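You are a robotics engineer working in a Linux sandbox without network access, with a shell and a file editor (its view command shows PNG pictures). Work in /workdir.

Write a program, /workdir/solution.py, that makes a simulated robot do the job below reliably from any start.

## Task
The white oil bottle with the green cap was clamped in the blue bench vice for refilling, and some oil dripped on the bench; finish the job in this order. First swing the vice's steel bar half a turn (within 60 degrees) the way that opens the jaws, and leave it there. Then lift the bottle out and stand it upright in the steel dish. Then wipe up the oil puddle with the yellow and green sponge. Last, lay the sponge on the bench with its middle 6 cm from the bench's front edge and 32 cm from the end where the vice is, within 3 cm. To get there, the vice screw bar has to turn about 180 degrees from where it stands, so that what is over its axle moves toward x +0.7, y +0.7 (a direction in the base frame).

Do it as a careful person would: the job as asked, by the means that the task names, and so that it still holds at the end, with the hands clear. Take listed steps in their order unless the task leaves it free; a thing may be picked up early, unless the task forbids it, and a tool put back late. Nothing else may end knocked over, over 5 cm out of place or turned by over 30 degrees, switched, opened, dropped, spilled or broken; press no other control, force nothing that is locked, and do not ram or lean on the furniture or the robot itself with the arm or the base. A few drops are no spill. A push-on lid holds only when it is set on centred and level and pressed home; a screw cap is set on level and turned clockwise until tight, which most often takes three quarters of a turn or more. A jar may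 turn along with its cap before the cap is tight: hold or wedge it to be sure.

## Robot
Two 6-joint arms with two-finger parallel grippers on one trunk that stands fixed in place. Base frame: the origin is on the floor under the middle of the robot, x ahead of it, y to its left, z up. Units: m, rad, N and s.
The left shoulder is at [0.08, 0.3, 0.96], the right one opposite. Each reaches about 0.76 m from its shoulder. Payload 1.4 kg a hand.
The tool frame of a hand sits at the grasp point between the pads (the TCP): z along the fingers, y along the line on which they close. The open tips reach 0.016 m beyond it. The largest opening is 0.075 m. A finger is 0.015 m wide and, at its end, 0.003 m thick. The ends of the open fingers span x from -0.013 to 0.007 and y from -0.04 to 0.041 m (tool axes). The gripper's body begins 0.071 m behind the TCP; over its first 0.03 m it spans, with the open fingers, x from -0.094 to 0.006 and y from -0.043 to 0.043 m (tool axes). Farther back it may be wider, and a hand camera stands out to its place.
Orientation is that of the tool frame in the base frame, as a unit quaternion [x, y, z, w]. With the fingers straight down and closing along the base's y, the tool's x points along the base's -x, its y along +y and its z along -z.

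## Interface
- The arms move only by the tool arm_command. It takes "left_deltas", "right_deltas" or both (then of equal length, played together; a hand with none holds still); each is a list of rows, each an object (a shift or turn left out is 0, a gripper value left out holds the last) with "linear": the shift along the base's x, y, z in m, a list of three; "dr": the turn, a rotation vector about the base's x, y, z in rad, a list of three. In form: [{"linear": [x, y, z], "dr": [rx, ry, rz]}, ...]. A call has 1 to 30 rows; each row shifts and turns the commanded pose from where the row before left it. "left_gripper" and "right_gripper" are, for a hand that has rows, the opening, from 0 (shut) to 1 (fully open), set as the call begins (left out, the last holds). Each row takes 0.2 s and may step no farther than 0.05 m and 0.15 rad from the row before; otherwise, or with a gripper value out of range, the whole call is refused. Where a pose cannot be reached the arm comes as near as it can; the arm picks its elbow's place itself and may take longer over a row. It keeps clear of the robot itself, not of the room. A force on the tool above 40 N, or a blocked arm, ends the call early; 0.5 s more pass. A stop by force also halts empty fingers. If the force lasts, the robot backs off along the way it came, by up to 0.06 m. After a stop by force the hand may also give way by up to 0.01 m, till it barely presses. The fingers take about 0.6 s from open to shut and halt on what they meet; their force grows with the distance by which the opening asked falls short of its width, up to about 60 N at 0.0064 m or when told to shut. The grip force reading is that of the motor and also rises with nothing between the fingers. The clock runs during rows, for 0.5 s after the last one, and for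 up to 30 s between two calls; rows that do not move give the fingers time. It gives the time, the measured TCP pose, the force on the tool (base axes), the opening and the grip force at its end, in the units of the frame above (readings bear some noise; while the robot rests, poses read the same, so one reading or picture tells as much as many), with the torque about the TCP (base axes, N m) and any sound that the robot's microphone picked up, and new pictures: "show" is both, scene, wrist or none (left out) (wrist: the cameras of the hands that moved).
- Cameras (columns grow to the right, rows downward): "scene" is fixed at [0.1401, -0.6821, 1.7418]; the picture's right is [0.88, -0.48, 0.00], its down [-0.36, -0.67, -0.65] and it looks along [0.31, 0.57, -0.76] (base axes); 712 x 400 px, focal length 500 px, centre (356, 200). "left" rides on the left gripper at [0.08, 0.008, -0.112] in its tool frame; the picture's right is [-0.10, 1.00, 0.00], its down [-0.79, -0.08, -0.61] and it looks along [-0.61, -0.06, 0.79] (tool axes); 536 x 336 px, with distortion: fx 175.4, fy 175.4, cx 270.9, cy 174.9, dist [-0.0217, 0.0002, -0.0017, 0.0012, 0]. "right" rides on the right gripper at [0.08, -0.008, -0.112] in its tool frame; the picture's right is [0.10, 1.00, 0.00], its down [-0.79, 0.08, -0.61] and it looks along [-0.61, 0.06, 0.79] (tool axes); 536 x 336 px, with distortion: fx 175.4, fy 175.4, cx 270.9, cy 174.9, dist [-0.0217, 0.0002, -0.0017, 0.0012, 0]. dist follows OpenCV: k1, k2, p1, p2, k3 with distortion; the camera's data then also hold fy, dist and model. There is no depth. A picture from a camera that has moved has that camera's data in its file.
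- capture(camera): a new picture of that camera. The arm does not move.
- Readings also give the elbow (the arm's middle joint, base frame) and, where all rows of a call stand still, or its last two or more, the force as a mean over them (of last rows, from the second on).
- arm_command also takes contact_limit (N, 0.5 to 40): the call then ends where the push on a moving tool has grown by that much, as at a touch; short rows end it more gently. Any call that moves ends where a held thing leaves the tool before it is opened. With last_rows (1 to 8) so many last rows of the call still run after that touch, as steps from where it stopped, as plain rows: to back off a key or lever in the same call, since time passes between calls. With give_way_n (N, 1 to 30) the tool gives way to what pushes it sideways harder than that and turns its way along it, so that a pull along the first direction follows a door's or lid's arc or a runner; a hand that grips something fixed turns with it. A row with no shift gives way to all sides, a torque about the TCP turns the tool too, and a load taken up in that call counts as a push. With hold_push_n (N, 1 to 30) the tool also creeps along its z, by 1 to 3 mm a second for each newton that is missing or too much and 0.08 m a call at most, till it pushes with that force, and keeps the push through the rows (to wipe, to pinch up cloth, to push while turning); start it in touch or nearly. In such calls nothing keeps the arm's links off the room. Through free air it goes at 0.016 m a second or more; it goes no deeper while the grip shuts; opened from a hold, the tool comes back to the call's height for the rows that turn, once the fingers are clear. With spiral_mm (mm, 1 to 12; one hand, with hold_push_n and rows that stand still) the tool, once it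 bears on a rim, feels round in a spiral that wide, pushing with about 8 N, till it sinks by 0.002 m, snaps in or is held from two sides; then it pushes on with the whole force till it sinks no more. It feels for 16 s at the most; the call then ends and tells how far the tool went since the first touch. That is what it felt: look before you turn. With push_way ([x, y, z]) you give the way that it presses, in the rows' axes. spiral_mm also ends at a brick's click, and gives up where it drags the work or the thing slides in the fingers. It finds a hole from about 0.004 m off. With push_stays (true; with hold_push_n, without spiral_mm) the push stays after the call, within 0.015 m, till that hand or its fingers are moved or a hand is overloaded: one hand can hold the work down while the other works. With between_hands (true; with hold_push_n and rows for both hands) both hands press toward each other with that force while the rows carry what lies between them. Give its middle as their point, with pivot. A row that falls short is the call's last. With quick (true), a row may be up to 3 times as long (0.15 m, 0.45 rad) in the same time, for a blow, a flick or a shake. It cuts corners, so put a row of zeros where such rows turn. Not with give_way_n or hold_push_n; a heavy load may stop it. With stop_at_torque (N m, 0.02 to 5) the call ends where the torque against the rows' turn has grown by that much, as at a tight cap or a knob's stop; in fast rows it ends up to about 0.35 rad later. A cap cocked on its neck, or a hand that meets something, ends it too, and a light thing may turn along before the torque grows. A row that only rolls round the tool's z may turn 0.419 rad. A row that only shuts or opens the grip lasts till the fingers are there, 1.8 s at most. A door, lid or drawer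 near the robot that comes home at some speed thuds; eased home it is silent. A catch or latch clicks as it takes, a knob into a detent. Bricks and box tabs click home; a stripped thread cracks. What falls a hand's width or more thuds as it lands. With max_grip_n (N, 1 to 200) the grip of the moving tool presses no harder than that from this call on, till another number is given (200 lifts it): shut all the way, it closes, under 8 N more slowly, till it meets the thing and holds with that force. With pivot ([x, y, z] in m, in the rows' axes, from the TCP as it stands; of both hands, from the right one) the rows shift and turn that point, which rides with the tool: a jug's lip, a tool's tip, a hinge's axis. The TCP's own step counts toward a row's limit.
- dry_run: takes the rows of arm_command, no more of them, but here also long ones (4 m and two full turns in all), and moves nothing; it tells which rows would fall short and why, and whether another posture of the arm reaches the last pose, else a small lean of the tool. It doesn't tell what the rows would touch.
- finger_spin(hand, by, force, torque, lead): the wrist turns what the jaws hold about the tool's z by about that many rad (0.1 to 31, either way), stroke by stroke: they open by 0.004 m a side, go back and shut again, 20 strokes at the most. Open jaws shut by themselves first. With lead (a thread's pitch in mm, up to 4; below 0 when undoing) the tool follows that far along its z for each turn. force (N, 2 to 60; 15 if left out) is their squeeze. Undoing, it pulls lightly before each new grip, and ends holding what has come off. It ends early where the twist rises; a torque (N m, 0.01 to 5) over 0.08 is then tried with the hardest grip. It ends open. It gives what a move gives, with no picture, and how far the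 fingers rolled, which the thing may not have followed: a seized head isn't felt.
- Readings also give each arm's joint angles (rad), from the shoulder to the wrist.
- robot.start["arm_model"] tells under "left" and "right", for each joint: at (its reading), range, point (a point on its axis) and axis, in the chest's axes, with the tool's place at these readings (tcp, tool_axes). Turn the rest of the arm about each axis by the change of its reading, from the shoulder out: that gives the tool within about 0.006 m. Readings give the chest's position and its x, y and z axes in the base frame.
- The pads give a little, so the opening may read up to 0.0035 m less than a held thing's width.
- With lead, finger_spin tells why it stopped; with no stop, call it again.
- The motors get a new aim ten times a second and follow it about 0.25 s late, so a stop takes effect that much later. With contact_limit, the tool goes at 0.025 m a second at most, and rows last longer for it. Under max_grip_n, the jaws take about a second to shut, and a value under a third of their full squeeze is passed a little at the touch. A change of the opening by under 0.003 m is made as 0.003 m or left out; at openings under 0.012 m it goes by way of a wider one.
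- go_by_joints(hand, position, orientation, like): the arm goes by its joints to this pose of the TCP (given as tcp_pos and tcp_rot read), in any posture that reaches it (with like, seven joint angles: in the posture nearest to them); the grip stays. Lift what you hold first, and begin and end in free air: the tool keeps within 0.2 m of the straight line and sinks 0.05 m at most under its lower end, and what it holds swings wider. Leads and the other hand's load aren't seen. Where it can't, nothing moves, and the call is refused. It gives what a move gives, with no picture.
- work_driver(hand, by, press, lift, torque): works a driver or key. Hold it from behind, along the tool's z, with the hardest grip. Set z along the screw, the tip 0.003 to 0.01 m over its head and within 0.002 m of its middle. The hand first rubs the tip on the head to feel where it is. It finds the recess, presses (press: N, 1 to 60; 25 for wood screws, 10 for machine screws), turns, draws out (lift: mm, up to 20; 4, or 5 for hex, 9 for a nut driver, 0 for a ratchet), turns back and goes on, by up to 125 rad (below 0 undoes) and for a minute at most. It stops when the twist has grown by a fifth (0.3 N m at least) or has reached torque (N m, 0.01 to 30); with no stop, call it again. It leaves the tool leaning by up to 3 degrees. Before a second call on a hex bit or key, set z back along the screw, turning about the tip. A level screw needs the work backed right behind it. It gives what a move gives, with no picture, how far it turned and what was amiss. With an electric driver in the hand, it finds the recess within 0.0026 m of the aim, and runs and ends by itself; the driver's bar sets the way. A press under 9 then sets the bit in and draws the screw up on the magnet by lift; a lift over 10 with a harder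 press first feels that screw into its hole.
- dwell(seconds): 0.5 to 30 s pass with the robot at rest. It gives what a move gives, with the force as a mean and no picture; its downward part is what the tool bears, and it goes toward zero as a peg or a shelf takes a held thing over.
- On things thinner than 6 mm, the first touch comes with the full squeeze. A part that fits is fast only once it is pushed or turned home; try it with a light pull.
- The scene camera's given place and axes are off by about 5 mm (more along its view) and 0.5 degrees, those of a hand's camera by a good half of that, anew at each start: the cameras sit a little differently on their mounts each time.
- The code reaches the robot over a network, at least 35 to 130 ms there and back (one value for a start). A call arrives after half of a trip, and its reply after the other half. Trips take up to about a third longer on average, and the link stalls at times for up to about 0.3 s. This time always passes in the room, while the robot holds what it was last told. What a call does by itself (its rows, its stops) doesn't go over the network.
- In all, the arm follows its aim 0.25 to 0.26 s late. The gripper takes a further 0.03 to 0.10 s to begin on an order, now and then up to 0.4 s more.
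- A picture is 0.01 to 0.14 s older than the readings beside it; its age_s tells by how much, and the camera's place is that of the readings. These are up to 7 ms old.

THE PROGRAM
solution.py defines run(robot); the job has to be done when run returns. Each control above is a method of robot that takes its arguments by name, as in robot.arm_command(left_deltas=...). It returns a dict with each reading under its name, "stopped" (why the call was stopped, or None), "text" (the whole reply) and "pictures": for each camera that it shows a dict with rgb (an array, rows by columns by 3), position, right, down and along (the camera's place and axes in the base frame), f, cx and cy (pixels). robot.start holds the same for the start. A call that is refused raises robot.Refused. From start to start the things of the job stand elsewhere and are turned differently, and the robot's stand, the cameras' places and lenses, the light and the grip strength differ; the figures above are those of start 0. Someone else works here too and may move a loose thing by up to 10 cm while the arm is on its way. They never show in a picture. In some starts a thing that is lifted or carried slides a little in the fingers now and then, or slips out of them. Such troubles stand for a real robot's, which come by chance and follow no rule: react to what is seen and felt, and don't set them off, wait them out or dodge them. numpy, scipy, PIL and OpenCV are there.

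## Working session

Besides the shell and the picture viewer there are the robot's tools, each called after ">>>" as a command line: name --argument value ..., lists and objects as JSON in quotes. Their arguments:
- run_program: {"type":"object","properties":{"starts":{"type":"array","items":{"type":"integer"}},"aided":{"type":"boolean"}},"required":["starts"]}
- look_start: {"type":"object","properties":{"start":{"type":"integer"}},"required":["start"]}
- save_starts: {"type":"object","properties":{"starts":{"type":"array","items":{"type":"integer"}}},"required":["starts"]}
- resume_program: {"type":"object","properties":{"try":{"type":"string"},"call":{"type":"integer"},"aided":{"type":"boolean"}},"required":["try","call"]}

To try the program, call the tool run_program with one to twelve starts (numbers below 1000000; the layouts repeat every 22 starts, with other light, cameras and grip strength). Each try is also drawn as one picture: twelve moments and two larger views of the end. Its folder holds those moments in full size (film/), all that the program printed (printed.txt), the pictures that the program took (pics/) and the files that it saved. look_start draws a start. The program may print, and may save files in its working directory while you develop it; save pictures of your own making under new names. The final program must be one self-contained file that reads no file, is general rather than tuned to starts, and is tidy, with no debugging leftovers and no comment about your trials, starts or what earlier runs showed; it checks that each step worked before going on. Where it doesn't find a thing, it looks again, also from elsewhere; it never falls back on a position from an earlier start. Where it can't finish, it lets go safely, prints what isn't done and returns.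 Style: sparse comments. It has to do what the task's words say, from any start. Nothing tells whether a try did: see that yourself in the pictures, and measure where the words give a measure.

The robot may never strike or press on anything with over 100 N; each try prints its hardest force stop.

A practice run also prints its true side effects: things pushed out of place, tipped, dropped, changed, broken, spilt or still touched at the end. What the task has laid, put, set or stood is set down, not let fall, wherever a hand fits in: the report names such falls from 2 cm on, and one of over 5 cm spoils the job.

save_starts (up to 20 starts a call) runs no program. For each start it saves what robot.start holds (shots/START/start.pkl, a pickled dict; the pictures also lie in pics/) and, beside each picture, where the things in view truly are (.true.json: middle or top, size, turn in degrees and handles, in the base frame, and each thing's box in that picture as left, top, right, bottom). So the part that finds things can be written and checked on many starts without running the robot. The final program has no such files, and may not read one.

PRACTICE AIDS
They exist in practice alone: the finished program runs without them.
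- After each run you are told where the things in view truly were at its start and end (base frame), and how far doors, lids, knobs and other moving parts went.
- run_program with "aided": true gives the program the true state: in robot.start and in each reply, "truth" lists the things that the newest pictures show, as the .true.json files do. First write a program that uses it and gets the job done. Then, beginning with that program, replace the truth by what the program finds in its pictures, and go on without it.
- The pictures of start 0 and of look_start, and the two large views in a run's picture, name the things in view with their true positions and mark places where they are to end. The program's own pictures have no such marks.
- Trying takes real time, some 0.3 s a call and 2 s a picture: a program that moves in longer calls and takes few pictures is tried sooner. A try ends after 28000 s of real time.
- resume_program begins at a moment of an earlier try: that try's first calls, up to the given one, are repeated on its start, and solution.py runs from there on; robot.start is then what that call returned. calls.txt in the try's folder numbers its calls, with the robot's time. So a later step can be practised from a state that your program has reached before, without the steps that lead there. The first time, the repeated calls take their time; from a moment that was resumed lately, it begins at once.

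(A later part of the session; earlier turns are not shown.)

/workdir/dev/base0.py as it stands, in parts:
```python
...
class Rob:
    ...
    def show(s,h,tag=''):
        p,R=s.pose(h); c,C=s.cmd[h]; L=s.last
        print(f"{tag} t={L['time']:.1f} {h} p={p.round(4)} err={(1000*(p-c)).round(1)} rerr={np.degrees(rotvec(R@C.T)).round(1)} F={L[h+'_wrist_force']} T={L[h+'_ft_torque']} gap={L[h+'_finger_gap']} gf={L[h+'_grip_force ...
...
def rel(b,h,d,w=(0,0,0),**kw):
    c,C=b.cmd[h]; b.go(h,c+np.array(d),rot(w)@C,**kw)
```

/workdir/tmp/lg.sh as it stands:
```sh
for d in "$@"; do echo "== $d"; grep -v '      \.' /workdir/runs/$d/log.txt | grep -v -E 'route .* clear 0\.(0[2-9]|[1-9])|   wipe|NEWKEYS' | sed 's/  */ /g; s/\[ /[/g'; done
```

>>> run_program --starts '[11,19,1,3,21,20]' --aided true

```text
start 11: the program ran to its end; ended at 154 s after 76 calls; force stops 0; side effects: sponge was laid on the spill, not wiped over it; picture: runs/011_start11/film.png
truly, at the start (base frame, m): vice screw bar middle [0.657, 0.078, 0.926], turned to 2880.0 degrees (shut 0.0, open 200.0); silicone oil bottle middle [0.729, 0.014, 1.004], turned -135.0 degrees; steel parts dish middle [0.658, -0.332, 0.901], turned -135.0 degrees; sponge middle [0.503, -0.309, 0.896]; side bench top top [0.437, -0.748, 0.88], turned -135.0 degrees; ink pad middle [0.336, -0.548, 0.888], turned -135.0 degrees; rubber stamp middle [0.226, -0.636, 0.919], turned -135.0 degrees; battery charger middle [0.58, -0.537, 0.904], turned -135.0 degrees; spare battery pack middle [0.594, -0.552, 0.927], turned -135.0 degrees; left side bench drawer middle [0.693, -0.379, 0.741], slid to 0.0 (shut 0.0, open 0.385); vice jaw middle [0.71, 0.025, 0.95], slid to 0.048 (shut 0.0, open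 0.08); parts scale tare button middle [0.36, -0.721, 0.899], slid to -0.0 (shut 0.0, open 0.002)
truly, at the end (base frame, m): vice screw bar middle [0.656, 0.08, 0.926], turned to 3046.3 degrees (shut 0.0, open 200.0); silicone oil bottle middle [0.703, -0.234, 0.941], turned -152.0 degrees; steel parts dish middle [0.659, -0.34, 0.901], turned -135.0 degrees; sponge middle [0.503, -0.309, 0.896]; side bench top top [0.437, -0.748, 0.88], turned -135.0 degrees; ink pad middle [0.336, -0.548, 0.888], turned -135.0 degrees; rubber stamp middle [0.226, -0.636, 0.919], turned -135.0 degrees; battery charger middle [0.58, -0.537, 0.904], turned -135.0 degrees; spare battery pack middle [0.594, -0.552, 0.927], turned -135.0 degrees; parts scale tare button middle [0.36, -0.721, 0.899], slid to -0.0 (shut 0.0, open 0.002); lid middle [0.703, -0.234, 0.998], turned -152.0 degrees; parts scale middle [0.46, -0.742, 0.889], turned -135.0 degrees
truly, parts that move: vice screw bar turns from 0 (shut) to 200 (open) degrees: 2880 at the start, 2880 to 3046.3 on the way, 3046.3 at the end; left side bench drawer slides from 0 (shut) to 385 (open) mm: 0 at the start, 0 to 0 on the way, 0 at the end; vice jaw slides from 0 (shut) to 80 (open) mm: 48 at the start, 48 to 50.8 on the way, 50.8 at the end; parts scale tare button slides from 0 (shut) to 2 (open) mm: -0 at the start, -0 to -0 on the way, -0 at the end; third third small parts cabinet drawer slides from 0 (shut) to 125 (open) mm: 0 at the start, 0 to 0 on the way, 0 at the end; second third small parts cabinet drawer slides from 0 (shut) to 125 (open) mm: 0 at the start, 0 to 0 on the way, 0 at the end; bottom third small parts cabinet drawer slides from 0 (shut) to 125 (open) mm: 0 at the start, 0 to 0 on the way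, 0 at the end; third right small parts cabinet drawer slides from 0 (shut) to 125 (open) mm: 0 at the start, 0 to 0 on the way, 0 at the end
Stopped: the bottle does not come free. Not done: standing the bottle in the dish, wiping up the oil, laying the sponge down.

start 19: the program ran to its end; ended at 198 s after 122 calls; force stops 0; side effects: none; picture: runs/011_start19/film.png
truly, at the start (base frame, m): vice screw bar middle [0.31, 0.52, 0.926], turned to 2880.0 degrees (shut 0.0, open 200.0); silicone oil bottle middle [0.405, 0.525, 1.004], turned -90.0 degrees; steel parts dish middle [0.608, 0.223, 0.901], turned 83.0 degrees; sponge middle [0.462, 0.2, 0.896]; side bench top top [0.738, -0.22, 0.88], turned -90.0 degrees; rubber stamp middle [0.51, -0.29, 0.919], turned -90.0 degrees; ink pad middle [0.525, -0.15, 0.888], turned -90.0 degrees; vice jaw middle [0.385, 0.52, 0.95], slid to 0.048 (shut 0.0, open 0.08); lid middle [0.405, 0.525, 1.061], turned -90.0 degrees; motor test switch middle [0.63, -0.5, 0.951], turned to 0.0 degrees (shut 0.0, open 60.0); right side bench drawer middle [0.658, -0.422, 0.741], slid to 0.0 (shut 0.0, open 0.385); parts scale middle [0.75, -0.2, 0.889], turned -90.0 degrees; motor test stand cord middle [0.789, -0.414, 0.889]; battery charger middle [0.69, 0.03, 0.904], turned -90.0 degrees
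truly, at the end (base frame, m): vice screw bar middle [0.307, 0.52, 0.926], turned to 3054.3 degrees (shut 0.0, open 200.0); silicone oil bottle middle [0.601, 0.23, 0.955], turned -151.0 degrees; steel parts dish middle [0.608, 0.223, 0.901], turned 83.0 degrees; sponge middle [0.49, 0.324, 0.896]; side bench top top [0.738, -0.22, 0.88], turned -90.0 degrees; rubber stamp middle [0.51, -0.29, 0.919], turned -90.0 degrees; ink pad middle [0.525, -0.15, 0.888], turned -90.0 degrees; motor test switch middle [0.63, -0.5, 0.951], turned to 0.0 degrees (shut 0.0, open 60.0)
truly, parts that move: vice screw bar turns from 0 (shut) to 200 (open) degrees: 2880 at the start, 2880 to 3054.3 on the way, 3054.3 at the end; vice jaw slides from 0 (shut) to 80 (open) mm: 48 at the start, 48 to 50.9 on the way, 50.9 at the end; motor test switch turns from 0 (shut) to 60 (open) degrees: 0 at the start, 0 to 0 on the way, 0 at the end; right side bench drawer slides from 0 (shut) to 385 (open) mm: 0 at the start, 0 to 0 on the way, 0 at the end; top right small parts cabinet drawer slides from 0 (shut) to 125 (open) mm: 0 at the start, 0 to 0 on the way, 0 at the end; second right small parts cabinet drawer slides from 0 (shut) to 125 (open) mm: 0 at the start, 0 to 0 on the way, 0 at the end; left side bench drawer slides from 0 (shut) to 385 (open) mm: 0 at the start, 0 to 0 on the way, 0 at the end; third right small parts cabinet drawer slides from 0 (shut) to 125 (open) mm: 0 at the start, 0 to 0 on the way, 0 at the end

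start 1: the program ran to its end; ended at 202 s after 133 calls; force stops 0; side effects: none; picture: runs/011_start1/film.png
truly, at the start (base frame, m): vice screw bar middle [0.622, 0.043, 0.926], turned to 2880.0 degrees (shut 0.0, open 200.0); silicone oil bottle middle [0.693, -0.021, 1.004], turned -135.0 degrees; steel parts dish middle [0.622, -0.368, 0.901], turned -135.0 degrees; sponge middle [0.448, -0.339, 0.896]; side bench top top [0.402, -0.783, 0.88], turned -135.0 degrees; ink pad middle [0.3, -0.583, 0.888], turned -135.0 degrees; battery charger middle [0.544, -0.573, 0.904], turned -135.0 degrees; spare battery pack middle [0.559, -0.587, 0.927], turned -135.0 degrees; rubber stamp middle [0.191, -0.672, 0.919], turned -135.0 degrees; left side bench drawer middle [0.658, -0.414, 0.741], slid to 0.0 (shut 0.0, open 0.385); vice jaw middle [0.675, -0.01, 0.95], slid to 0.048 (shut 0.0, open 0.08)
truly, at the end (base frame, m): vice screw bar middle [0.62, 0.045, 0.926], turned to 3049.4 degrees (shut 0.0, open 200.0); silicone oil bottle middle [0.621, -0.368, 0.955], turned 164.0 degrees; steel parts dish middle [0.622, -0.368, 0.901], turned -135.0 degrees; sponge middle [0.598, -0.216, 0.896]; side bench top top [0.402, -0.783, 0.88], turned -135.0 degrees; ink pad middle [0.3, -0.583, 0.888], turned -135.0 degrees; lid middle [0.621, -0.367, 1.012], turned 164.0 degrees; battery charger middle [0.544, -0.573, 0.904], turned -135.0 degrees; spare battery pack middle [0.559, -0.587, 0.927], turned -135.0 degrees; rubber stamp middle [0.191, -0.672, 0.919], turned -135.0 degrees; parts scale tare button middle [0.325, -0.756, 0.899], slid to -0.0 (shut 0.0, open 0.002)
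truly, parts that move: vice screw bar turns from 0 (shut) to 200 (open) degrees: 2880 at the start, 2880 to 3049.4 on the way, 3049.4 at the end; left side bench drawer slides from 0 (shut) to 385 (open) mm: 0 at the start, 0 to 0 on the way, 0 at the end; vice jaw slides from 0 (shut) to 80 (open) mm: 48 at the start, 48 to 50.8 on the way, 50.8 at the end; second right small parts cabinet drawer slides from 0 (shut) to 125 (open) mm: 0 at the start, 0 to 0 on the way, 0 at the end; top right small parts cabinet drawer slides from 0 (shut) to 125 (open) mm: 0 at the start, 0 to 0 on the way, 0 at the end; third right small parts cabinet drawer slides from 0 (shut) to 125 (open) mm: 0 at the start, 0 to 0 on the way, 0 at the end; second third small parts cabinet drawer slides from 0 (shut) to 125 (open) mm: 0 at the start, 0 to 0 on the way, 0 at the end; bottom right small parts cabinet drawer slides from 0 (shut) to 125 (open) mm: 0 at the start, 0 to 0 on the way, 0 at the end

start 3: the program ran to its end; ended at 179 s after 126 calls; force stops 0; side effects: none; picture: runs/011_start3/film.png
truly, at the start (base frame, m): vice screw bar middle [0.551, 0.043, 0.926], turned to 2880.0 degrees (shut 0.0, open 200.0); silicone oil bottle middle [0.621, -0.029, 1.004], turned -32.0 degrees; steel parts dish middle [0.554, -0.387, 0.901], turned -57.0 degrees; sponge middle [0.424, -0.292, 0.896]; side bench top top [0.331, -0.783, 0.88], turned -135.0 degrees; ink pad middle [0.23, -0.583, 0.888], turned -135.0 degrees; battery charger middle [0.474, -0.573, 0.904], turned -135.0 degrees; left side bench drawer middle [0.587, -0.414, 0.741], slid to 0.0 (shut 0.0, open 0.385); spare battery pack middle [0.488, -0.587, 0.927], turned -135.0 degrees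; vice jaw middle [0.604, -0.01, 0.95], slid to 0.048 (shut 0.0, open 0.08); rubber stamp middle [0.12, -0.672, 0.919], turned -135.0 degrees; lid middle [0.621, -0.029, 1.061], turned -32.0 degrees
truly, at the end (base frame, m): vice screw bar middle [0.549, 0.045, 0.926], turned to 3057.6 degrees (shut 0.0, open 200.0); silicone oil bottle middle [0.556, -0.383, 0.955], turned -69.0 degrees; steel parts dish middle [0.554, -0.387, 0.901], turned -57.0 degrees; sponge middle [0.544, -0.216, 0.896]; side bench top top [0.331, -0.783, 0.88], turned -135.0 degrees; lid middle [0.556, -0.383, 1.012], turned -69.0 degrees; ink pad middle [0.23, -0.583, 0.888], turned -135.0 degrees; battery charger middle [0.474, -0.573, 0.904], turned -135.0 degrees; spare battery pack middle [0.488, -0.587, 0.927], turned -135.0 degrees; rubber stamp middle [0.12, -0.672, 0.919], turned -135.0 degrees; parts scale tare button middle [0.254, -0.756, 0.899], slid to -0.0 (shut 0.0, open 0.002); left side bench drawer middle [0.587, -0.414, 0.741], slid to 0.0 (shut 0.0, open 0.385)
truly, parts that move: vice screw bar turns from 0 (shut) to 200 (open) degrees: 2880 at the start, 2880 to 3057.6 on the way, 3057.6 at the end; left side bench drawer slides from 0 (shut) to 385 (open) mm: 0 at the start, 0 to 0 on the way, 0 at the end; vice jaw slides from 0 (shut) to 80 (open) mm: 48 at the start, 48 to 51 on the way, 51 at the end; parts scale tare button slides from 0 (shut) to 2 (open) mm: -0 at the start, -0 to -0 on the way, -0 at the end; top right small parts cabinet drawer slides from 0 (shut) to 125 (open) mm: 0 at the start, 0 to 0 on the way, 0 at the end; second right small parts cabinet drawer slides from 0 (shut) to 125 (open) mm: 0 at the start, 0 to 0 on the way, 0 at the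 end; third right small parts cabinet drawer slides from 0 (shut) to 125 (open) mm: 0 at the start, 0 to 0 on the way, 0 at the end; second third small parts cabinet drawer slides from 0 (shut) to 125 (open) mm: 0 at the start, 0 to 0 on the way, 0 at the end

start 21: the program ran to its end; ended at 117 s after 76 calls; force stops 0; side effects: sponge was laid on the spill, not wiped over it; picture: runs/011_start21/film.png
truly, at the start (base frame, m): vice screw bar middle [0.622, 0.113, 0.926], turned to 2880.0 degrees (shut 0.0, open 200.0); silicone oil bottle middle [0.693, 0.049, 1.004], turned -135.0 degrees; steel parts dish middle [0.635, -0.298, 0.901], turned 141.0 degrees; sponge middle [0.472, -0.351, 0.896]; ink pad middle [0.3, -0.512, 0.888], turned -135.0 degrees; battery charger middle [0.544, -0.502, 0.904], turned -135.0 degrees; spare battery pack middle [0.559, -0.516, 0.927], turned -135.0 degrees; vice jaw middle [0.675, 0.06, 0.95], slid to 0.048 (shut 0.0, open 0.08); left side bench drawer middle [0.658, -0.343, 0.741], slid to 0.0 (shut 0.0, open 0.385); lid middle [0.693, 0.049, 1.061], turned -135.0 degrees; parts scale middle [0.424, -0.707, 0.889], turned -135.0 degrees
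truly, at the end (base frame, m): vice screw bar middle [0.62, 0.115, 0.926], turned to 3047.5 degrees (shut 0.0, open 200.0); silicone oil bottle middle [0.732, -0.168, 0.941], turned -148.0 degrees; steel parts dish middle [0.635, -0.298, 0.901], turned 141.0 degrees; sponge middle [0.472, -0.351, 0.896]; ink pad middle [0.3, -0.512, 0.888], turned -135.0 degrees; battery charger middle [0.544, -0.502, 0.904], turned -135.0 degrees; spare battery pack middle [0.559, -0.516, 0.927], turned -135.0 degrees; rubber stamp middle [0.191, -0.601, 0.919], turned -135.0 degrees; lid middle [0.732, -0.168, 0.998], turned -148.0 degrees
truly, parts that move: vice screw bar turns from 0 (shut) to 200 (open) degrees: 2880 at the start, 2880 to 3047.5 on the way, 3047.5 at the end; vice jaw slides from 0 (shut) to 80 (open) mm: 48 at the start, 48 to 50.8 on the way, 50.8 at the end; left side bench drawer slides from 0 (shut) to 385 (open) mm: 0 at the start, 0 to 0 on the way, 0 at the end; second third small parts cabinet drawer slides from 0 (shut) to 125 (open) mm: 0 at the start, 0 to 0 on the way, 0 at the end; third third small parts cabinet drawer slides from 0 (shut) to 125 (open) mm: 0 at the start, 0 to 0 on the way, 0 at the end; top third small parts cabinet drawer slides from 0 (shut) to 125 (open) mm: 0 at the start, 0 to 0 on the way, 0 at the end; second right small parts cabinet drawer slides from 0 (shut) to 125 (open) mm: 0 at the start, 0 to 0 on the way, 0 at the end; second second small parts cabinet drawer slides from 0 (shut) to 125 (open) mm: 0 at the start, 0 to 0 on the way, 0 at the end
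Stopped: the bottle does not come free. Not done: standing the bottle in the dish, wiping up the oil, laying the sponge down.

start 20: the program ran to its end; ended at 117 s after 79 calls; force stops 1, the hardest at 40 N; side effects: oil bottle tipped; sponge was laid on the spill, not wiped over it; picture: runs/011_start20/film.png
truly, at the start (base frame, m): vice screw bar middle [0.622, 0.043, 0.926], turned to 2880.0 degrees (shut 0.0, open 200.0); silicone oil bottle middle [0.693, -0.021, 1.004], turned -135.0 degrees; steel parts dish middle [0.622, -0.368, 0.901], turned -135.0 degrees; sponge middle [0.426, -0.39, 0.896]; ink pad middle [0.3, -0.583, 0.888], turned -135.0 degrees; battery charger middle [0.544, -0.573, 0.904], turned -135.0 degrees; spare battery pack middle [0.559, -0.587, 0.927], turned -135.0 degrees; left side bench drawer middle [0.658, -0.414, 0.741], slid to 0.0 (shut 0.0, open 0.385); vice jaw middle [0.675, -0.01, 0.95], slid to 0.048 (shut 0.0, open 0.08)
truly, at the end (base frame, m): vice screw bar middle [0.62, 0.045, 0.926], turned to 3059.0 degrees (shut 0.0, open 200.0); silicone oil bottle middle [0.741, -0.254, 0.903], turned -101.0 degrees; steel parts dish middle [0.622, -0.368, 0.901], turned -135.0 degrees; sponge middle [0.426, -0.39, 0.896]; vice jaw middle [0.673, -0.008, 0.95], slid to 0.051 (shut 0.0, open 0.08)
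truly, parts that move: vice screw bar turns from 0 (shut) to 200 (open) degrees: 2880 at the start, 2880 to 3059 on the way, 3059 at the end; left side bench drawer slides from 0 (shut) to 385 (open) mm: 0 at the start, 0 to 0 on the way, 0 at the end; vice jaw slides from 0 (shut) to 80 (open) mm: 48 at the start, 48 to 51 on the way, 51 at the end; second third small parts cabinet drawer slides from 0 (shut) to 125 (open) mm: 0 at the start, 0 to 0 on the way, 0 at the end; third third small parts cabinet drawer slides from 0 (shut) to 125 (open) mm: 0 at the start, 0 to 0 on the way, 0 at the end; top third small parts cabinet drawer slides from 0 (shut) to 125 (open) mm: 0 at the start, 0 to 0 on the way, 0 at the end; second second small parts cabinet drawer slides from 0 (shut) to 125 (open) mm: 0 at the start, 0 to 0 on the way, 0 at the end; second right small parts cabinet drawer slides from 0 (shut) to 125 (open) mm: 0 at the start, 0 to 0 on the way, 0 at the end
Stopped: the bottle does not come free. Not done: standing the bottle in the dish, wiping up the oil, laying the sponge down.
```

```bash
cd /workdir; for r in 011_start11 011_start21 011_start20; do sh tmp/lg.sh $r | sed -n '/turned 1/,$p' | head -20; grep -A14 gripped runs/$r/log.txt | grep '      \.' | sed 's/  */ /g' | head -9; done
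```

```text
[41 61] turned 169.500
[43 66] dish [0.658 -0.339 0.88 ] err [1.4 5.8 -10.5]
[44 66] find_bottle [0.728 0.012 1.061] 0.725
[44 66] bottle [0.728 0.012 1.061] err [2.1 8.4 -10.5] 0
[44 66] bottle plan right 2.000 0.000 [[-0.007 -0.007 0.029]
 [-0.014 -0.014 0.058]
 [-0.025 -0.025 0.087]]
[47 73] cap fit [10.1 -1.4 21.4] [-0.15 -1.947 -0.246] 0.881 1.000 err [12.2 6.9 10.9]
[50 76] cap fit [-3.4 -2.7 -0. ] [-0.06 -0.246 -0.355] 0.894 1.000 err [8.8 4.3 10.9]
[55 83] gripped 0.021 30.800
[56 85] FAILED the bottle does not come free
[56 85] route right 18 clear -0.044
[58 91] STOPPED stopped in row 20 (right hand): the arm was blocked (hand on something outside); the commanded pose is now the measured one
[59 97] STOPPED stopped in row 24 (right hand): the arm was blocked (hand on something outside); the commanded pose is now the measured one
[60 104] STOPPED stopped in row 30 (right hand): the arm was blocked (hand on something outside); the commanded pose is now the measured one
[62 118] STOPPED stopped in row 30 (right hand): the arm was blocked (hand on something outside); the commanded pose is now the measured one
[63 125] STOPPED stopped in row 30 (right hand): the arm was blocked (hand on something outside); the commanded pose is now the measured one
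[72 145] touch [0.4 0.2 -11.1] [-0.007 0.005 -0.014]
[56 85] . right [0.732 0.014 1.074] lead [-1.1 -1.6 32.8] gap 0.0211 gf 30.900 F [1.3, -0.1, -3.8]
[57 86] . right [0.724 0.009 1.071] lead [ 33.6 -232.8 -21.1] gap 0.0211 gf 30.200 F [10.9, 5.4, 1.0]
[66 139] . right [ 0.76 -0.225 1.003] lead [-2. 1.3 12. ] gap 0.0211 gf 30.500 F [-7.4, -0.1, -0.1]
[42 61] turned 169.500
[44 65] dish [0.638 -0.279 0.88 ] err [-8.4 -2.1 9.3]
[45 65] find_bottle [0.695 0.078 1.061] 0.738
[45 65] bottle [0.695 0.078 1.061] err [-7. 6.1 9.3] 0
[45 65] bottle plan right 4.000 0.000 [[0. 0. 0.029]
 [-0.007 -0.007 0.058]
 [-0.017 -0.018 0.087]]
[48 72] cap fit [10.8 5.4 23.4] [-0.1 2.7 0.3] 0.876 1.000 err [3.8 11.5 32.7]
[50 74] cap fit [-3.5 -0.9 -7.5] [-0.044 0.617 0.206] 0.869 1.000 err [0.3 10.6 25.3]
[56 82] gripped 0.021 30.400
[58 85] FAILED the bottle does not come free
[58 85] route right 16 clear -0.062
[59 91] STOPPED stopped in row 26 (right hand): the arm was blocked; the commanded pose is now the measured one
[59 91] route right 14 clear -0.005
[72 108] touch [0.5 1.5 -4.7] [-0.01 0.007 -0.015]
[57 84] . right [0.692 0.06 1.095] lead [-0.5 1.9 27.8] gap 0.0213 gf 29.900 F [1.9, 0.5, -2.1]
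[58 85] . right [0.693 0.061 1.088] lead [-2.3 2.7 54.7] gap 0.0213 gf 30.100 F [1.4, 1.2, -3.1]
[60 96] . right [ 0.722 -0.188 1.047] lead [-2.6 8.5 17.2] gap 0.0216 gf 31.800 F [-8.9, -1.7, -1.5]
[61 97] . right [ 0.724 -0.18 1.052] lead [-6.6 8.8 9.6] gap 0.0216 gf 31.800 F [3.0, 1.3, 1.5]
[62 98] . right [ 0.721 -0.179 1.041] lead [-7.9 8.2 12.9] gap 0.0216 gf 31.900 F [2.6, 1.5, -0.4]
[63 99] . right [ 0.72 -0.18 1.034] lead [-7.9 9.2 14.8] gap 0.0216 gf 31.700 F [2.7, 0.8, 1.2]
[64 100] . right [ 0.719 -0.178 1.034] lead [-7.6 7.6 10.7] gap 0.0216 gf 32.200 F [1.5, -0.2, 3.1]
[65 101] . right [ 0.72 -0.18 1.032] lead [-7.8 8.3 6.7] gap 0.0216 gf 31.900 F [-3.1, 0.4, 0.3]
[44 62] turned 175.500
[46 67] dish [0.629 -0.379 0.88 ] err [-15.7 5.8 12.1]
[47 67] find_bottle [0.697 -0.032 1.061] 0.809
[47 67] bottle [0.697 -0.032 1.061] err [-15.8 2.9 12.1] 0
[47 67] bottle plan right 8.000 0.000 [[0. 0. 0.029]
 [0. 0. 0.058]
 [0. 0. 0.087]]
[50 73] cap fit [19.6 1.1 24.3] [0.4 3.8 -3. ] 0.835 1.000 err [3.8 4. 36.4]
[52 75] cap fit [-1.6 -1.1 -10.2] [0.4 1.2 -4.2] 0.854 1.000 err [2.2 2.9 26.3]
[55 81] gripped 0.022 30.500
[59 86] lift 0.022 30.800 [0.692 -0.02 1.033] 1
[62 90] STOPPED stopped in row 2 (right hand): the force on the tool passed its limit at 40 N (the readings are from after the stop); the commanded pose is now the measured one
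[62 90] FAILED the bottle does not come free
[62 90] route right 16 clear -0.050
[75 107] touch [1.2 0.2 -7.3] [0.002 -0.001 -0.042]
[56 82] . right [ 0.694 -0.017 1.105] lead [1.3 1.2 5.1] gap 0.0218 gf 30.300 F [-11.1, -4.6, -4.6]
[57 84] . right [ 0.694 -0.014 1.103] lead [ 0. -0.5 18.5] gap 0.0218 gf 30.500 F [-2.9, -1.4, -2.6]
[58 85] . right [ 0.695 -0.016 1.109] lead [-1.6 -0.4 25.5] gap 0.0218 gf 30.500 F [-5.5, -2.1, -4.4]
[59 86] . right [ 0.695 -0.016 1.116] lead [-3. -0.5 25.7] gap 0.0218 gf 30.800 F [11.9, 4.5, 1.8]
[60 87] . right [ 0.689 -0.018 1.18 ] lead [ 1.1 1.8 -8.8] gap 0.0218 gf 30.300 F [-8.6, -4.1, -3.3]
[61 89] . right [ 0.696 -0.019 1.121] lead [-2.2 4.7 15.7] gap 0.0218 gf 30.800 F [-10.9, -5.1, -6.7]
[63 95] . right [ 0.718 -0.257 1.072] lead [ 0.1 -1.3 -7. ] gap 0.0218 gf 30.200 F [7.9, 0.9, 0.0]
[64 96] . right [ 0.716 -0.257 1.052] lead [ 2.1 -2.2 -14.1] gap 0.0218 gf 30.000 F [4.3, 0.5, -1.2]
[65 97] . right [ 0.716 -0.258 1.05 ] lead [ 4.3 -2.1 -18.9] gap 0.0218 gf 30.300 F [-4.9, -0.1, -3.2]
```

```bash
cd /workdir && sed -n '55,63p' runs/011_start20/calls.txt | cut -c1-400; grep -E '^\[(4[5-9]|5[0-9]) ' runs/011_start21/log.txt | grep '      \.' | sed 's/  */ /g'; grep -E '^\[(4[5-9]|5[0-6]) ' runs/011_start11/log.txt | grep '      \.' | sed 's/  */ /g'; for r in 011_start1 011_start3; do sh tmp/lg.sh $r | sed -n '/turned 1/,$p' | grep -v -E 'find_bottle|^ \[|route'; done
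```

```text
55 80.9 s arm_command
56 82.5 s arm_command
57 83.6 s arm_command
58 84.7 s arm_command
59 85.5 s arm_command
60 86.9 s arm_command
61 88.7 s arm_command
62 89.6 s arm_command
63 95.3 s arm_command
[46 70] . right [0.616 0.016 1.114] lead [-1. 1.3 -5.7] gap 0.0000 gf 41.000 F [-3.5, -1.7, -1.0]
[47 72] . right [0.616 0.017 1.113] lead [-0.8 0.4 -4.3] gap 0.0750 gf 0.000 F [-3.6, -3.1, -1.4]
[49 74] . right [0.659 0.042 1.134] lead [ 0.7 1.5 -8.5] gap 0.0750 gf 0.000 F [-11.7, -7.6, -4.8]
[51 75] . right [0.668 0.048 1.09 ] lead [ 1.9 2.5 -10.5] gap 0.0750 gf 0.100 F [-5.4, -2.8, 0.7]
[52 76] . right [0.692 0.062 1.08 ] lead [ 1. 2. -4.1] gap 0.0750 gf 0.000 F [-14.1, -8.2, -3.6]
[53 78] . right [0.692 0.062 1.084] lead [ 0. 1.2 -1.9] gap 0.0750 gf 0.100 F [13.2, 6.4, 3.9]
[54 78] . right [0.691 0.062 1.079] lead [-0. 0.9 5.5] gap 0.0750 gf 0.100 F [-9.7, -5.6, -4.5]
[55 79] . right [0.692 0.062 1.086] lead [-0.3 0. 6.2] gap 0.0750 gf 0.000 F [1.9, 0.9, 0.3]
[56 82] . right [0.691 0.062 1.084] lead [0.5 0.6 7.6] gap 0.0213 gf 30.400 F [-3.5, -2.5, -0.5]
[57 84] . right [0.692 0.06 1.095] lead [-0.5 1.9 27.8] gap 0.0213 gf 29.900 F [1.9, 0.5, -2.1]
[58 85] . right [0.693 0.061 1.088] lead [-2.3 2.7 54.7] gap 0.0213 gf 30.100 F [1.4, 1.2, -3.1]
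[45 71] . right [ 0.654 -0.014 1.09 ] lead [ 2.9 3. -0.1] gap 0.0000 gf 36.800 F [-5.7, -2.9, -0.3]
[46 73] . right [ 0.654 -0.014 1.09 ] lead [ 2.7 3.7 -0.2] gap 0.0749 gf 0.000 F [-0.7, -0.7, 0.3]
[48 75] . right [0.703 0.008 1.116] lead [ 2.9 0.7 -6.9] gap 0.0749 gf 0.100 F [-11.7, -4.9, -3.7]
[49 76] . right [0.704 0.008 1.113] lead [ 2.7 -1.3 -10. ] gap 0.0749 gf 0.000 F [-11.2, -5.3, -3.5]
[51 77] . right [0.713 0.01 1.074] lead [ 3.3 -1.7 -11.5] gap 0.0749 gf 0.200 F [-0.2, 0.0, 2.2]
[52 78] . right [0.737 0.021 1.07 ] lead [ 2.4 -2.2 -9.2] gap 0.0749 gf 0.100 F [-4.9, -0.7, 1.5]
[53 79] . right [0.736 0.02 1.068] lead [ 1.9 -1.9 -5.7] gap 0.0749 gf 0.100 F [-2.7, -0.7, 0.9]
[54 80] . right [0.736 0.019 1.072] lead [ 1.9 -0.7 -5.6] gap 0.0749 gf 0.000 F [-1.5, 0.0, 1.9]
[55 83] . right [0.736 0.019 1.06 ] lead [ 1.9 -0.4 6. ] gap 0.0211 gf 30.800 F [-1.8, -0.5, 0.1]
[56 85] . right [0.732 0.014 1.074] lead [-1.1 -1.6 32.8] gap 0.0211 gf 30.900 F [1.3, -0.1, -3.8]
[49 66] turned 171.000
[51 71] dish [0.616 -0.372 0.88 ] err [-9.7 3.6 8.4]
[52 71] bottle [0.687 -0.024 1.061] err [-7.6 2.6 8.4] 0
[52 71] bottle plan right 6.000 0.000 [[0. 0. 0.029]
[55 77] cap fit [15.4 0.1 -2.2] [-0.6 1.7 4.5] 0.852 1.000 err [7.8 2.7 6.2]
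[57 79] cap fit [-3.2 -3.3 -2.2] [-0.1 0.8 4.1] 0.883 1.000 err [4.6 -0.6 3.9]
[62 86] gripped 0.022 30.100
[64 88] lift 0.022 30.700 [0.692 -0.024 1.028] 1
[65 90] lift 0.022 30.700 [0.694 -0.023 1.067] 1
[66 92] lift 0.022 30.500 [0.695 -0.023 1.093] 1
[68 98] over dish 0.022 30.100 [0.616 -0.372 0.88 ] [0.622 -0.368 0.901] [0.617 -0.363 1.015] 2
[76 107] touch -0.004 [-0.002 -0.001 -0.015]
[81 116] bottle [0.613 -0.374 1.013] err [0.3 -1.3 4.9] 0
[82 116] dish [0.616 -0.372 0.88 ] err [2.5 0.3 3.9]
[83 116] oil view 300 300 692 119
[86 123] oil view 501 537 986 0
[86 123] oil 537 [0.134 0.029 0. ] [0.227 0.107 0. ]
[87 123] sponge [0.444 -0.344 0.88 ] err [3.8 -0.2 3.9]
[87 123] sponge plan right 54.000 44.539
[90 128] sponge fit [-1.2 -3.7 -3.3] [-2.3 1.9 5.6] 0.900 1.000 mount 2.000 err [2.6 -3.9 0.7]
[92 129] sponge fit [-1. 4.5 -1.6] [-0.8 1.7 5. ] 0.888 1.000 mount 2.000 err [1.56 0.578 -0.961]
[98 134] at sponge [-0.228 -0.524 0.584] [0.448 -0.339 0.896]
[99 139] gripped 0.035 9.400
[115 168] oil view 0 0 1103 442
[118 179] oil view 0 0 1103 30
[118 179] oil left 0
[128 194] touch [2.6 0.3 1.6] [-0.01 -0.001 -0.018]
[133 202] sponge [0.594 -0.222 0.88 ] err [1.387 -0.488 -0.961]
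[133 202] laid [-3.1 -2.6 0. ]
[48 66] turned 175.500
[50 70] dish [0.554 -0.394 0.88 ] err [-7.4 0.3 2.8]
[51 70] bottle [0.619 -0.033 1.061] err [-7.2 0.8 2.8] 0
[51 70] bottle plan right 20.000 0.000 [[0. 0. 0.029]
[54 76] cap fit [16.4 2.7 5.5] [0.3 2.8 -0.8] 0.836 1.000 err [9.2 3.5 8.3]
[58 79] cap fit [-2. -3.6 -3.9] [0.792 0.93 -1.938] 0.854 1.000 err [7.2 -0.1 4.4]
[62 85] gripped 0.022 30.800
[64 87] lift 0.022 31.500 [0.617 -0.029 1.025] 1
[65 89] lift 0.022 31.100 [0.618 -0.028 1.063] 1
[66 90] lift 0.022 31.400 [0.618 -0.028 1.09 ] 1
[69 98] over dish 0.022 30.800 [0.556 -0.396 0.88 ] [0.554 -0.387 0.901] [0.549 -0.382 1.002] 3
[77 106] touch 0.000 [-0.003 0.001 -0.014]
[82 114] bottle [0.557 -0.392 1.013] err [8.1 -2. 5.4] 0
[83 114] dish [0.554 -0.394 0.88 ] err [7. -0.6 4.4]
[84 114] oil view 433 433 853 0
[84 114] oil 433 [0.137 0.036 0. ] [0.23 0.108 0. ]
[85 114] sponge [0.421 -0.302 0.88 ] err [4.6 -3.6 4.4]
[85 114] sponge plan right 56.000 43.740
[88 119] sponge fit [2.5 3.7 -1.7] [-3.2 1.7 -2.8] 0.900 1.000 mount 0.500 err [7.1 0.1 2.7]
[90 120] sponge fit [-1.583 1.718 -1.484] [-2.4 1.1 -3.2] 0.894 1.000 mount 0.500 err [5.5 1.9 1.2]
[96 125] at sponge [1.131 0.316 -0.06 ] [0.424 -0.292 0.896]
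[97 130] gripped 0.035 9.200
[113 158] oil view 0 0 1009 0
[113 158] oil left 0
[121 171] touch [2.6 -0.3 -1.1] [-0.009 -0.001 -0.016]
[126 178] sponge [0.544 -0.225 0.88 ] err [7.7 3.6 1.2]
[126 178] laid [2. 3.7 0. ]
```

```bash
cd /workdir && cat dev/base0.py; cat dev/e3.py; ls runs/011_start21; tail -5 runs/011_start21/printed.txt
```

```text
import numpy as np, cv2, pickle
from scipy.spatial.transform import Rotation as Rot
UP=np.array([0,0,1.])
def rot(v): return Rot.from_rotvec(v).as_matrix()
def rotvec(R): return Rot.from_matrix(R).as_rotvec()
def tool(heading,pitch,roll=0.):
    h,p=np.radians([heading,pitch])
    z=np.array([np.cos(h)*np.cos(p),np.sin(h)*np.cos(p),-np.sin(p)])
    y=np.array([-np.sin(h),np.cos(h),0])
    return np.array([np.cross(y,z),y,z]).T@rot([0,0,np.radians(roll)])
class Rob:
    def __init__(s,robot):
        s.r=robot; s.last=robot.start; s.log=[]; s.pics=[]
        s.cmd={h:s.pose(h) for h in ('left','right')}
    def pose(s,h): return np.array(s.last[h+'_tcp_pos']),Rot.from_quat(s.last[h+'_tcp_rot']).as_matrix()
    def show(s,h,tag=''):
        p,R=s.pose(h); c,C=s.cmd[h]; L=s.last
        print(f"{tag} t={L['time']:.1f} {h} p={p.round(4)} err={(1000*(p-c)).round(1)} rerr={np.degrees(rotvec(R@C.T)).round(1)} F={L[h+'_wrist_force']} T={L[h+'_ft_torque']} gap={L[h+'_finger_gap']} gf={L[h+'_grip_force']} q={L[h+'_joint angles']} {L['stopped'] or ''}")
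    def go(s,h,p,R=None,step=0.03,turn=0.1,grip=None,tag='',**kw):
        c,C=s.cmd[h]; R=C if R is None else R; p=np.array(p,float)
        d=p-c; w=rotvec(R@C.T)
        n=max(1,int(np.ceil(max(np.linalg.norm(d)/step,np.linalg.norm(w)/turn))))
        rows=[{'linear':(d/n).tolist(),'dr':(w/n).tolist()}]*n
        if grip is not None: kw[h+'_gripper']=grip
        for i in range(0,n,30):
            s.last=s.r.arm_command(**{h+'_deltas':rows[i:i+30]},**kw)
            if s.last['stopped']: break
        s.cmd[h]=(p,R); s.show(h,tag)
        if s.last['stopped']: print(s.last['text']); s.cmd[h]=s.pose(h)
    def snap(s,cam,tag=''):
        r=s.r.capture(camera=cam)
        s.pics.append((cam,tag,r['pictures'][cam],{k:v for k,v in s.last.items() if k!='pictures'},r.get('truth')))
        pickle.dump(s.pics,open('pics.pkl','wb'))
        return r
def truth_frame(truth):
    T={t['name']:t for t in truth}
    b=T['vice screw bar']; v=-np.array(b['axis'],float); v/=np.linalg.norm(v)
    u=np.cross(v,UP); o=np.array(b['centre'])-0.13*u+0.12*v; o[2]=0.88
    return T,o,np.array([u,v,UP]).T,np.degrees(np.arctan2(v[1],v[0]))
def servo(b,h,p,R,tol=0.0015,n=4,tag='',**kw):
    p=np.array(p,float)
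    b.go(h,p,R,tag=tag,**kw)
    for i in range(n):
        m,M=b.pose(h)
        if np.linalg.norm(m-p)<tol: break
        c,C=b.cmd[h]
        b.go(h,c+p-m,R@M.T@C,tag=f'  fix {(1000*(m-p)).round(1)}')
    print('  final',(1000*(b.pose(h)[0]-p)).round(1))
def rel(b,h,d,w=(0,0,0),**kw):
    c,C=b.cmd[h]; b.go(h,c+np.array(d),rot(w)@C,**kw)
def run(robot):
    b=Rob(robot)
    T,o,B,hv=truth_frame(robot.start['truth'])
    W=lambda *x:o+B@np.array(x)
    def look(cam,tag):
        r=b.snap(cam,tag)
        for t in r['truth']:
            if t['name']=='sponge': print('   SPONGE',t['centre'],t['corners'],t['top_z'])
    h='right'
    p,R=b.pose(h); b.go(h,p+[0,0,0.12],tag='up')
    sp=np.array(T['sponge']['centre']); co=np.array(T['sponge']['corners']); e=max([co[1]-co[0],co[2]-co[1]],key=lambda x:np.linalg.norm(x[:2]))
    hd=(np.degrees(np.arctan2(e[1],e[0]))+90)%180-90
    Rs=tool(hd,45); g=np.array([sp[0],sp[1],0.88+0.025])
    b.go(h,g-0.07*Rs[:,2],Rs,tag='pre'); look(h,'pre')
    servo(b,h,g,Rs,tag='at'); look(h,'at')
    rel(b,h,[0,0,0],grip=0,max_grip_n=15,tag='grip'); rel(b,h,[0,0,0],tag='grip'); look(h,'grip')
    rel(b,h,[0,0,0.07],tag='lift'); look(h,'lift')
    Rw=tool(12,45); f=np.array([np.cos(0.21),np.sin(0.21),0]); l=np.cross(UP,f)
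    c=W(0.31,0.07,0.025)
    b.go(h,c+0.05*l+[0,0,0.05],Rw,tag='over'); look(h,'over')
    servo(b,h,c+0.05*l+[0,0,0.008],Rw,tag='near'); look(h,'near')
    for i in range(4):
        rel(b,h,[0,0,-0.008],0.02*l,tag='press')
    look(h,'pressed')
    for i in range(4):
        rel(b,h,-0.025*l,step=0.008,tag='wipe')
    look(h,'wiped')
    b.go(h,c-0.08*f+[0,0,0.08],Rw,tag='up'); look(h,'after')
    b.go(h,[0.3,-0.45,1.05],tool(-20,45),tag='away'); look('scene','after')
calls.txt
film
film.png
log.txt
pics
pics.pkl
printed.txt
solution.py
Stopped: the bottle does not come free. Not done: standing the bottle in the dish, wiping up the oil, laying the sponge down.
```

```bash
cd /workdir && cat > dev/e4.py <<'E'
def run(robot):
    b=Rob(robot); h='right'
    b.show(h,'start')
    for i in range(12):
        rel(b,h,[0,0,0.008],step=0.008,tag='up'); 
        t=b.last['text']
        extra=[l for l in t.split('\n') if not any(l.startswith(k) for k in ('time','left','right','chest'))]
        print('   ',str(extra)[:300] if i in (0,5,11) else '')
        if i%3==2:
            r=robot.capture(camera='scene'); print([ (t['centre'],t['tilt']) for t in r['truth'] if 'bottle' in t['name']])
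E
cat dev/base0.py dev/e4.py > solution.py
```

```text
(no output)
```

>>> resume_program --try "011_start21" --call 56 --aided true

```text
start 21: the program ran to its end; ended at 96 s after 16 calls; force stops 0; side effects: oil bottle/cap is still touched; sponge was laid on the spill, not wiped over it; picture: runs/012_start21/film.png
truly, at the start (base frame, m): vice screw bar middle [0.622, 0.113, 0.926], turned to 2880.0 degrees (shut 0.0, open 200.0); silicone oil bottle middle [0.693, 0.049, 1.004], turned -135.0 degrees; steel parts dish middle [0.635, -0.298, 0.901], turned 141.0 degrees; sponge middle [0.472, -0.351, 0.896]; ink pad middle [0.3, -0.512, 0.888], turned -135.0 degrees; battery charger middle [0.544, -0.502, 0.904], turned -135.0 degrees; spare battery pack middle [0.559, -0.516, 0.927], turned -135.0 degrees; vice jaw middle [0.675, 0.06, 0.95], slid to 0.048 (shut 0.0, open 0.08); left side bench drawer middle [0.658, -0.343, 0.741], slid to 0.0 (shut 0.0, open 0.385); lid middle [0.693, 0.049, 1.061], turned -135.0 degrees; parts scale middle [0.424, -0.707, 0.889], turned -135.0 degrees
truly, at the end (base frame, m): vice screw bar middle [0.62, 0.115, 0.926], turned to 3047.5 degrees (shut 0.0, open 200.0); silicone oil bottle middle [0.678, 0.039, 1.038], turned -136.0 degrees; steel parts dish middle [0.635, -0.298, 0.901], turned 141.0 degrees; sponge middle [0.472, -0.351, 0.896]; lid middle [0.679, 0.04, 1.094], turned -136.0 degrees; vice jaw middle [0.673, 0.062, 0.95], slid to 0.0508 (shut 0.0, open 0.08); route card middle [0.884, -0.247, 0.881], turned -135.0 degrees
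truly, parts that move: vice screw bar turns from 0 (shut) to 200 (open) degrees: 2880 at the start, 2880 to 3047.5 on the way, 3047.5 at the end; vice jaw slides from 0 (shut) to 80 (open) mm: 48 at the start, 48 to 50.8 on the way, 50.8 at the end; left side bench drawer slides from 0 (shut) to 385 (open) mm: 0 at the start, 0 to 0 on the way, 0 at the end
=[-0.2  0.4 -0.1] F=[-13.1, -7.2, -4.8] T=[0.08, -0.13, 0.04] gap=0.0213 gf=30.1 q=[0.522, 1.035, 0.0, 0.525, 0.098, 1.576, -0.002] 
    []
up t=84.7 right p=[0.6905 0.0611 1.0986] err=[-0.3 -1.  -1.4] rerr=[-0.4  0.4 -0.1] F=[-10.7, -6.3, -4.3] T=[0.07, -0.17, 0.07] gap=0.0213 gf=30.0 q=[0.522, 1.059, 0.0, 0.449, 0.15, 1.576, -0.003] 
    
up t=85.9 right p=[0.692  0.0609 1.0877] err=[  1.2  -1.2 -20.3] rerr=[-1.5  2.3 -0.5] F=[-1.2, -0.9, -0.4] T=[0.0, -0.07, -0.01] gap=0.0213 gf=30.2 q=[0.522, 1.154, 0.0, 0.272, 0.272, 1.581, -0.005] 
    
[([0.683, 0.044, 1.022], 1)]
up t=87.0 right p=[0.6901 0.0595 1.0995] err=[ -0.7  -2.6 -16.5] rerr=[-1.2  1.4 -0.4] F=[0.4, 0.8, -3.8] T=[-0.12, 0.08, -0.02] gap=0.0213 gf=30.0 q=[0.522, 1.152, 0.0, 0.241, 0.291, 1.581, -0.005] 
    
up t=88.1 right p=[0.6907 0.0595 1.0942] err=[ -0.1  -2.6 -29.8] rerr=[-1.5  2.  -0.4] F=[0.8, -0.2, -3.7] T=[-0.11, 0.09, -0.05] gap=0.0213 gf=30.4 q=[0.52, 1.162, 0.0, 0.23, 0.3, 1.581, -0.005] 
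    
up t=89.1 right p=[0.6889 0.0589 1.1   ] err=[ -1.9  -3.2 -32. ] rerr=[-1.4  1.8 -0.4] F=[1.6, -0.7, -2.1] T=[-0.05, -0.02, 0.0] gap=0.0213 gf=29.9 q=[0.522, 1.147, 0.0, 0.243, 0.3, 1.583, -0.007] 
    []
[([0.682, 0.043, 1.017], 3)]
up t=90.3 right p=[0.6882 0.0582 1.104 ] err=[ -2.6  -3.9 -36. ] rerr=[-1.3  1.5 -0.5] F=[0.9, 0.3, -3.1] T=[-0.05, 0.04, 0.02] gap=0.0213 gf=30.7 q=[0.522, 1.145, 0.0, 0.232, 0.305, 1.583, -0.007] 
    
up t=91.4 right p=[0.6873 0.0574 1.1071] err=[ -3.5  -4.7 -40.9] rerr=[-1.2  1.4 -0.6] F=[0.9, 0.9, -3.6] T=[-0.04, -0.07, 0.03] gap=0.0213 gf=30.5 q=[0.522, 1.134, 0.0, 0.241, 0.305, 1.585, -0.007] 
    
up t=92.4 right p=[0.6871 0.057  1.1085] err=[ -3.7  -5.1 -47.5] rerr=[-1.1  1.3 -0.6] F=[0.8, 0.8, -3.1] T=[0.01, -0.04, 0.01] gap=0.0213 gf=30.1 q=[0.522, 1.131, 0.0, 0.244, 0.304, 1.585, -0.007] 
    
[([0.681, 0.041, 1.025], 2)]
up t=93.6 right p=[0.686  0.0565 1.1116] err=[ -4.8  -5.6 -52.4] rerr=[-1.1  1.3 -0.6] F=[1.4, -0.2, -3.8] T=[0.0, -0.12, 0.07] gap=0.0213 gf=30.2 q=[0.522, 1.117, 0.0, 0.262, 0.3, 1.585, -0.007] 
    
up t=94.5 right p=[0.686  0.0565 1.1116] err=[ -4.8  -5.6 -60.4] rerr=[-1.   1.3 -0.6] F=[1.8, 0.4, -3.4] T=[0.03, -0.19, 0.05] gap=0.0213 gf=29.8 q=[0.522, 1.117, 0.0, 0.262, 0.3, 1.585, -0.007] 
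    
up t=95.5 right p=[0.6835 0.0541 1.1213] err=[ -7.3  -8.  -58.7] rerr=[-1.   0.9 -0.7] F=[2.6, 0.5, -4.3] T=[0.04, -0.15, -0.02] gap=0.0213 gf=30.2 q=[0.52, 1.108, 0.0, 0.243, 0.323, 1.587, -0.007] 
    []
[([0.678, 0.039, 1.038], 2)]
```

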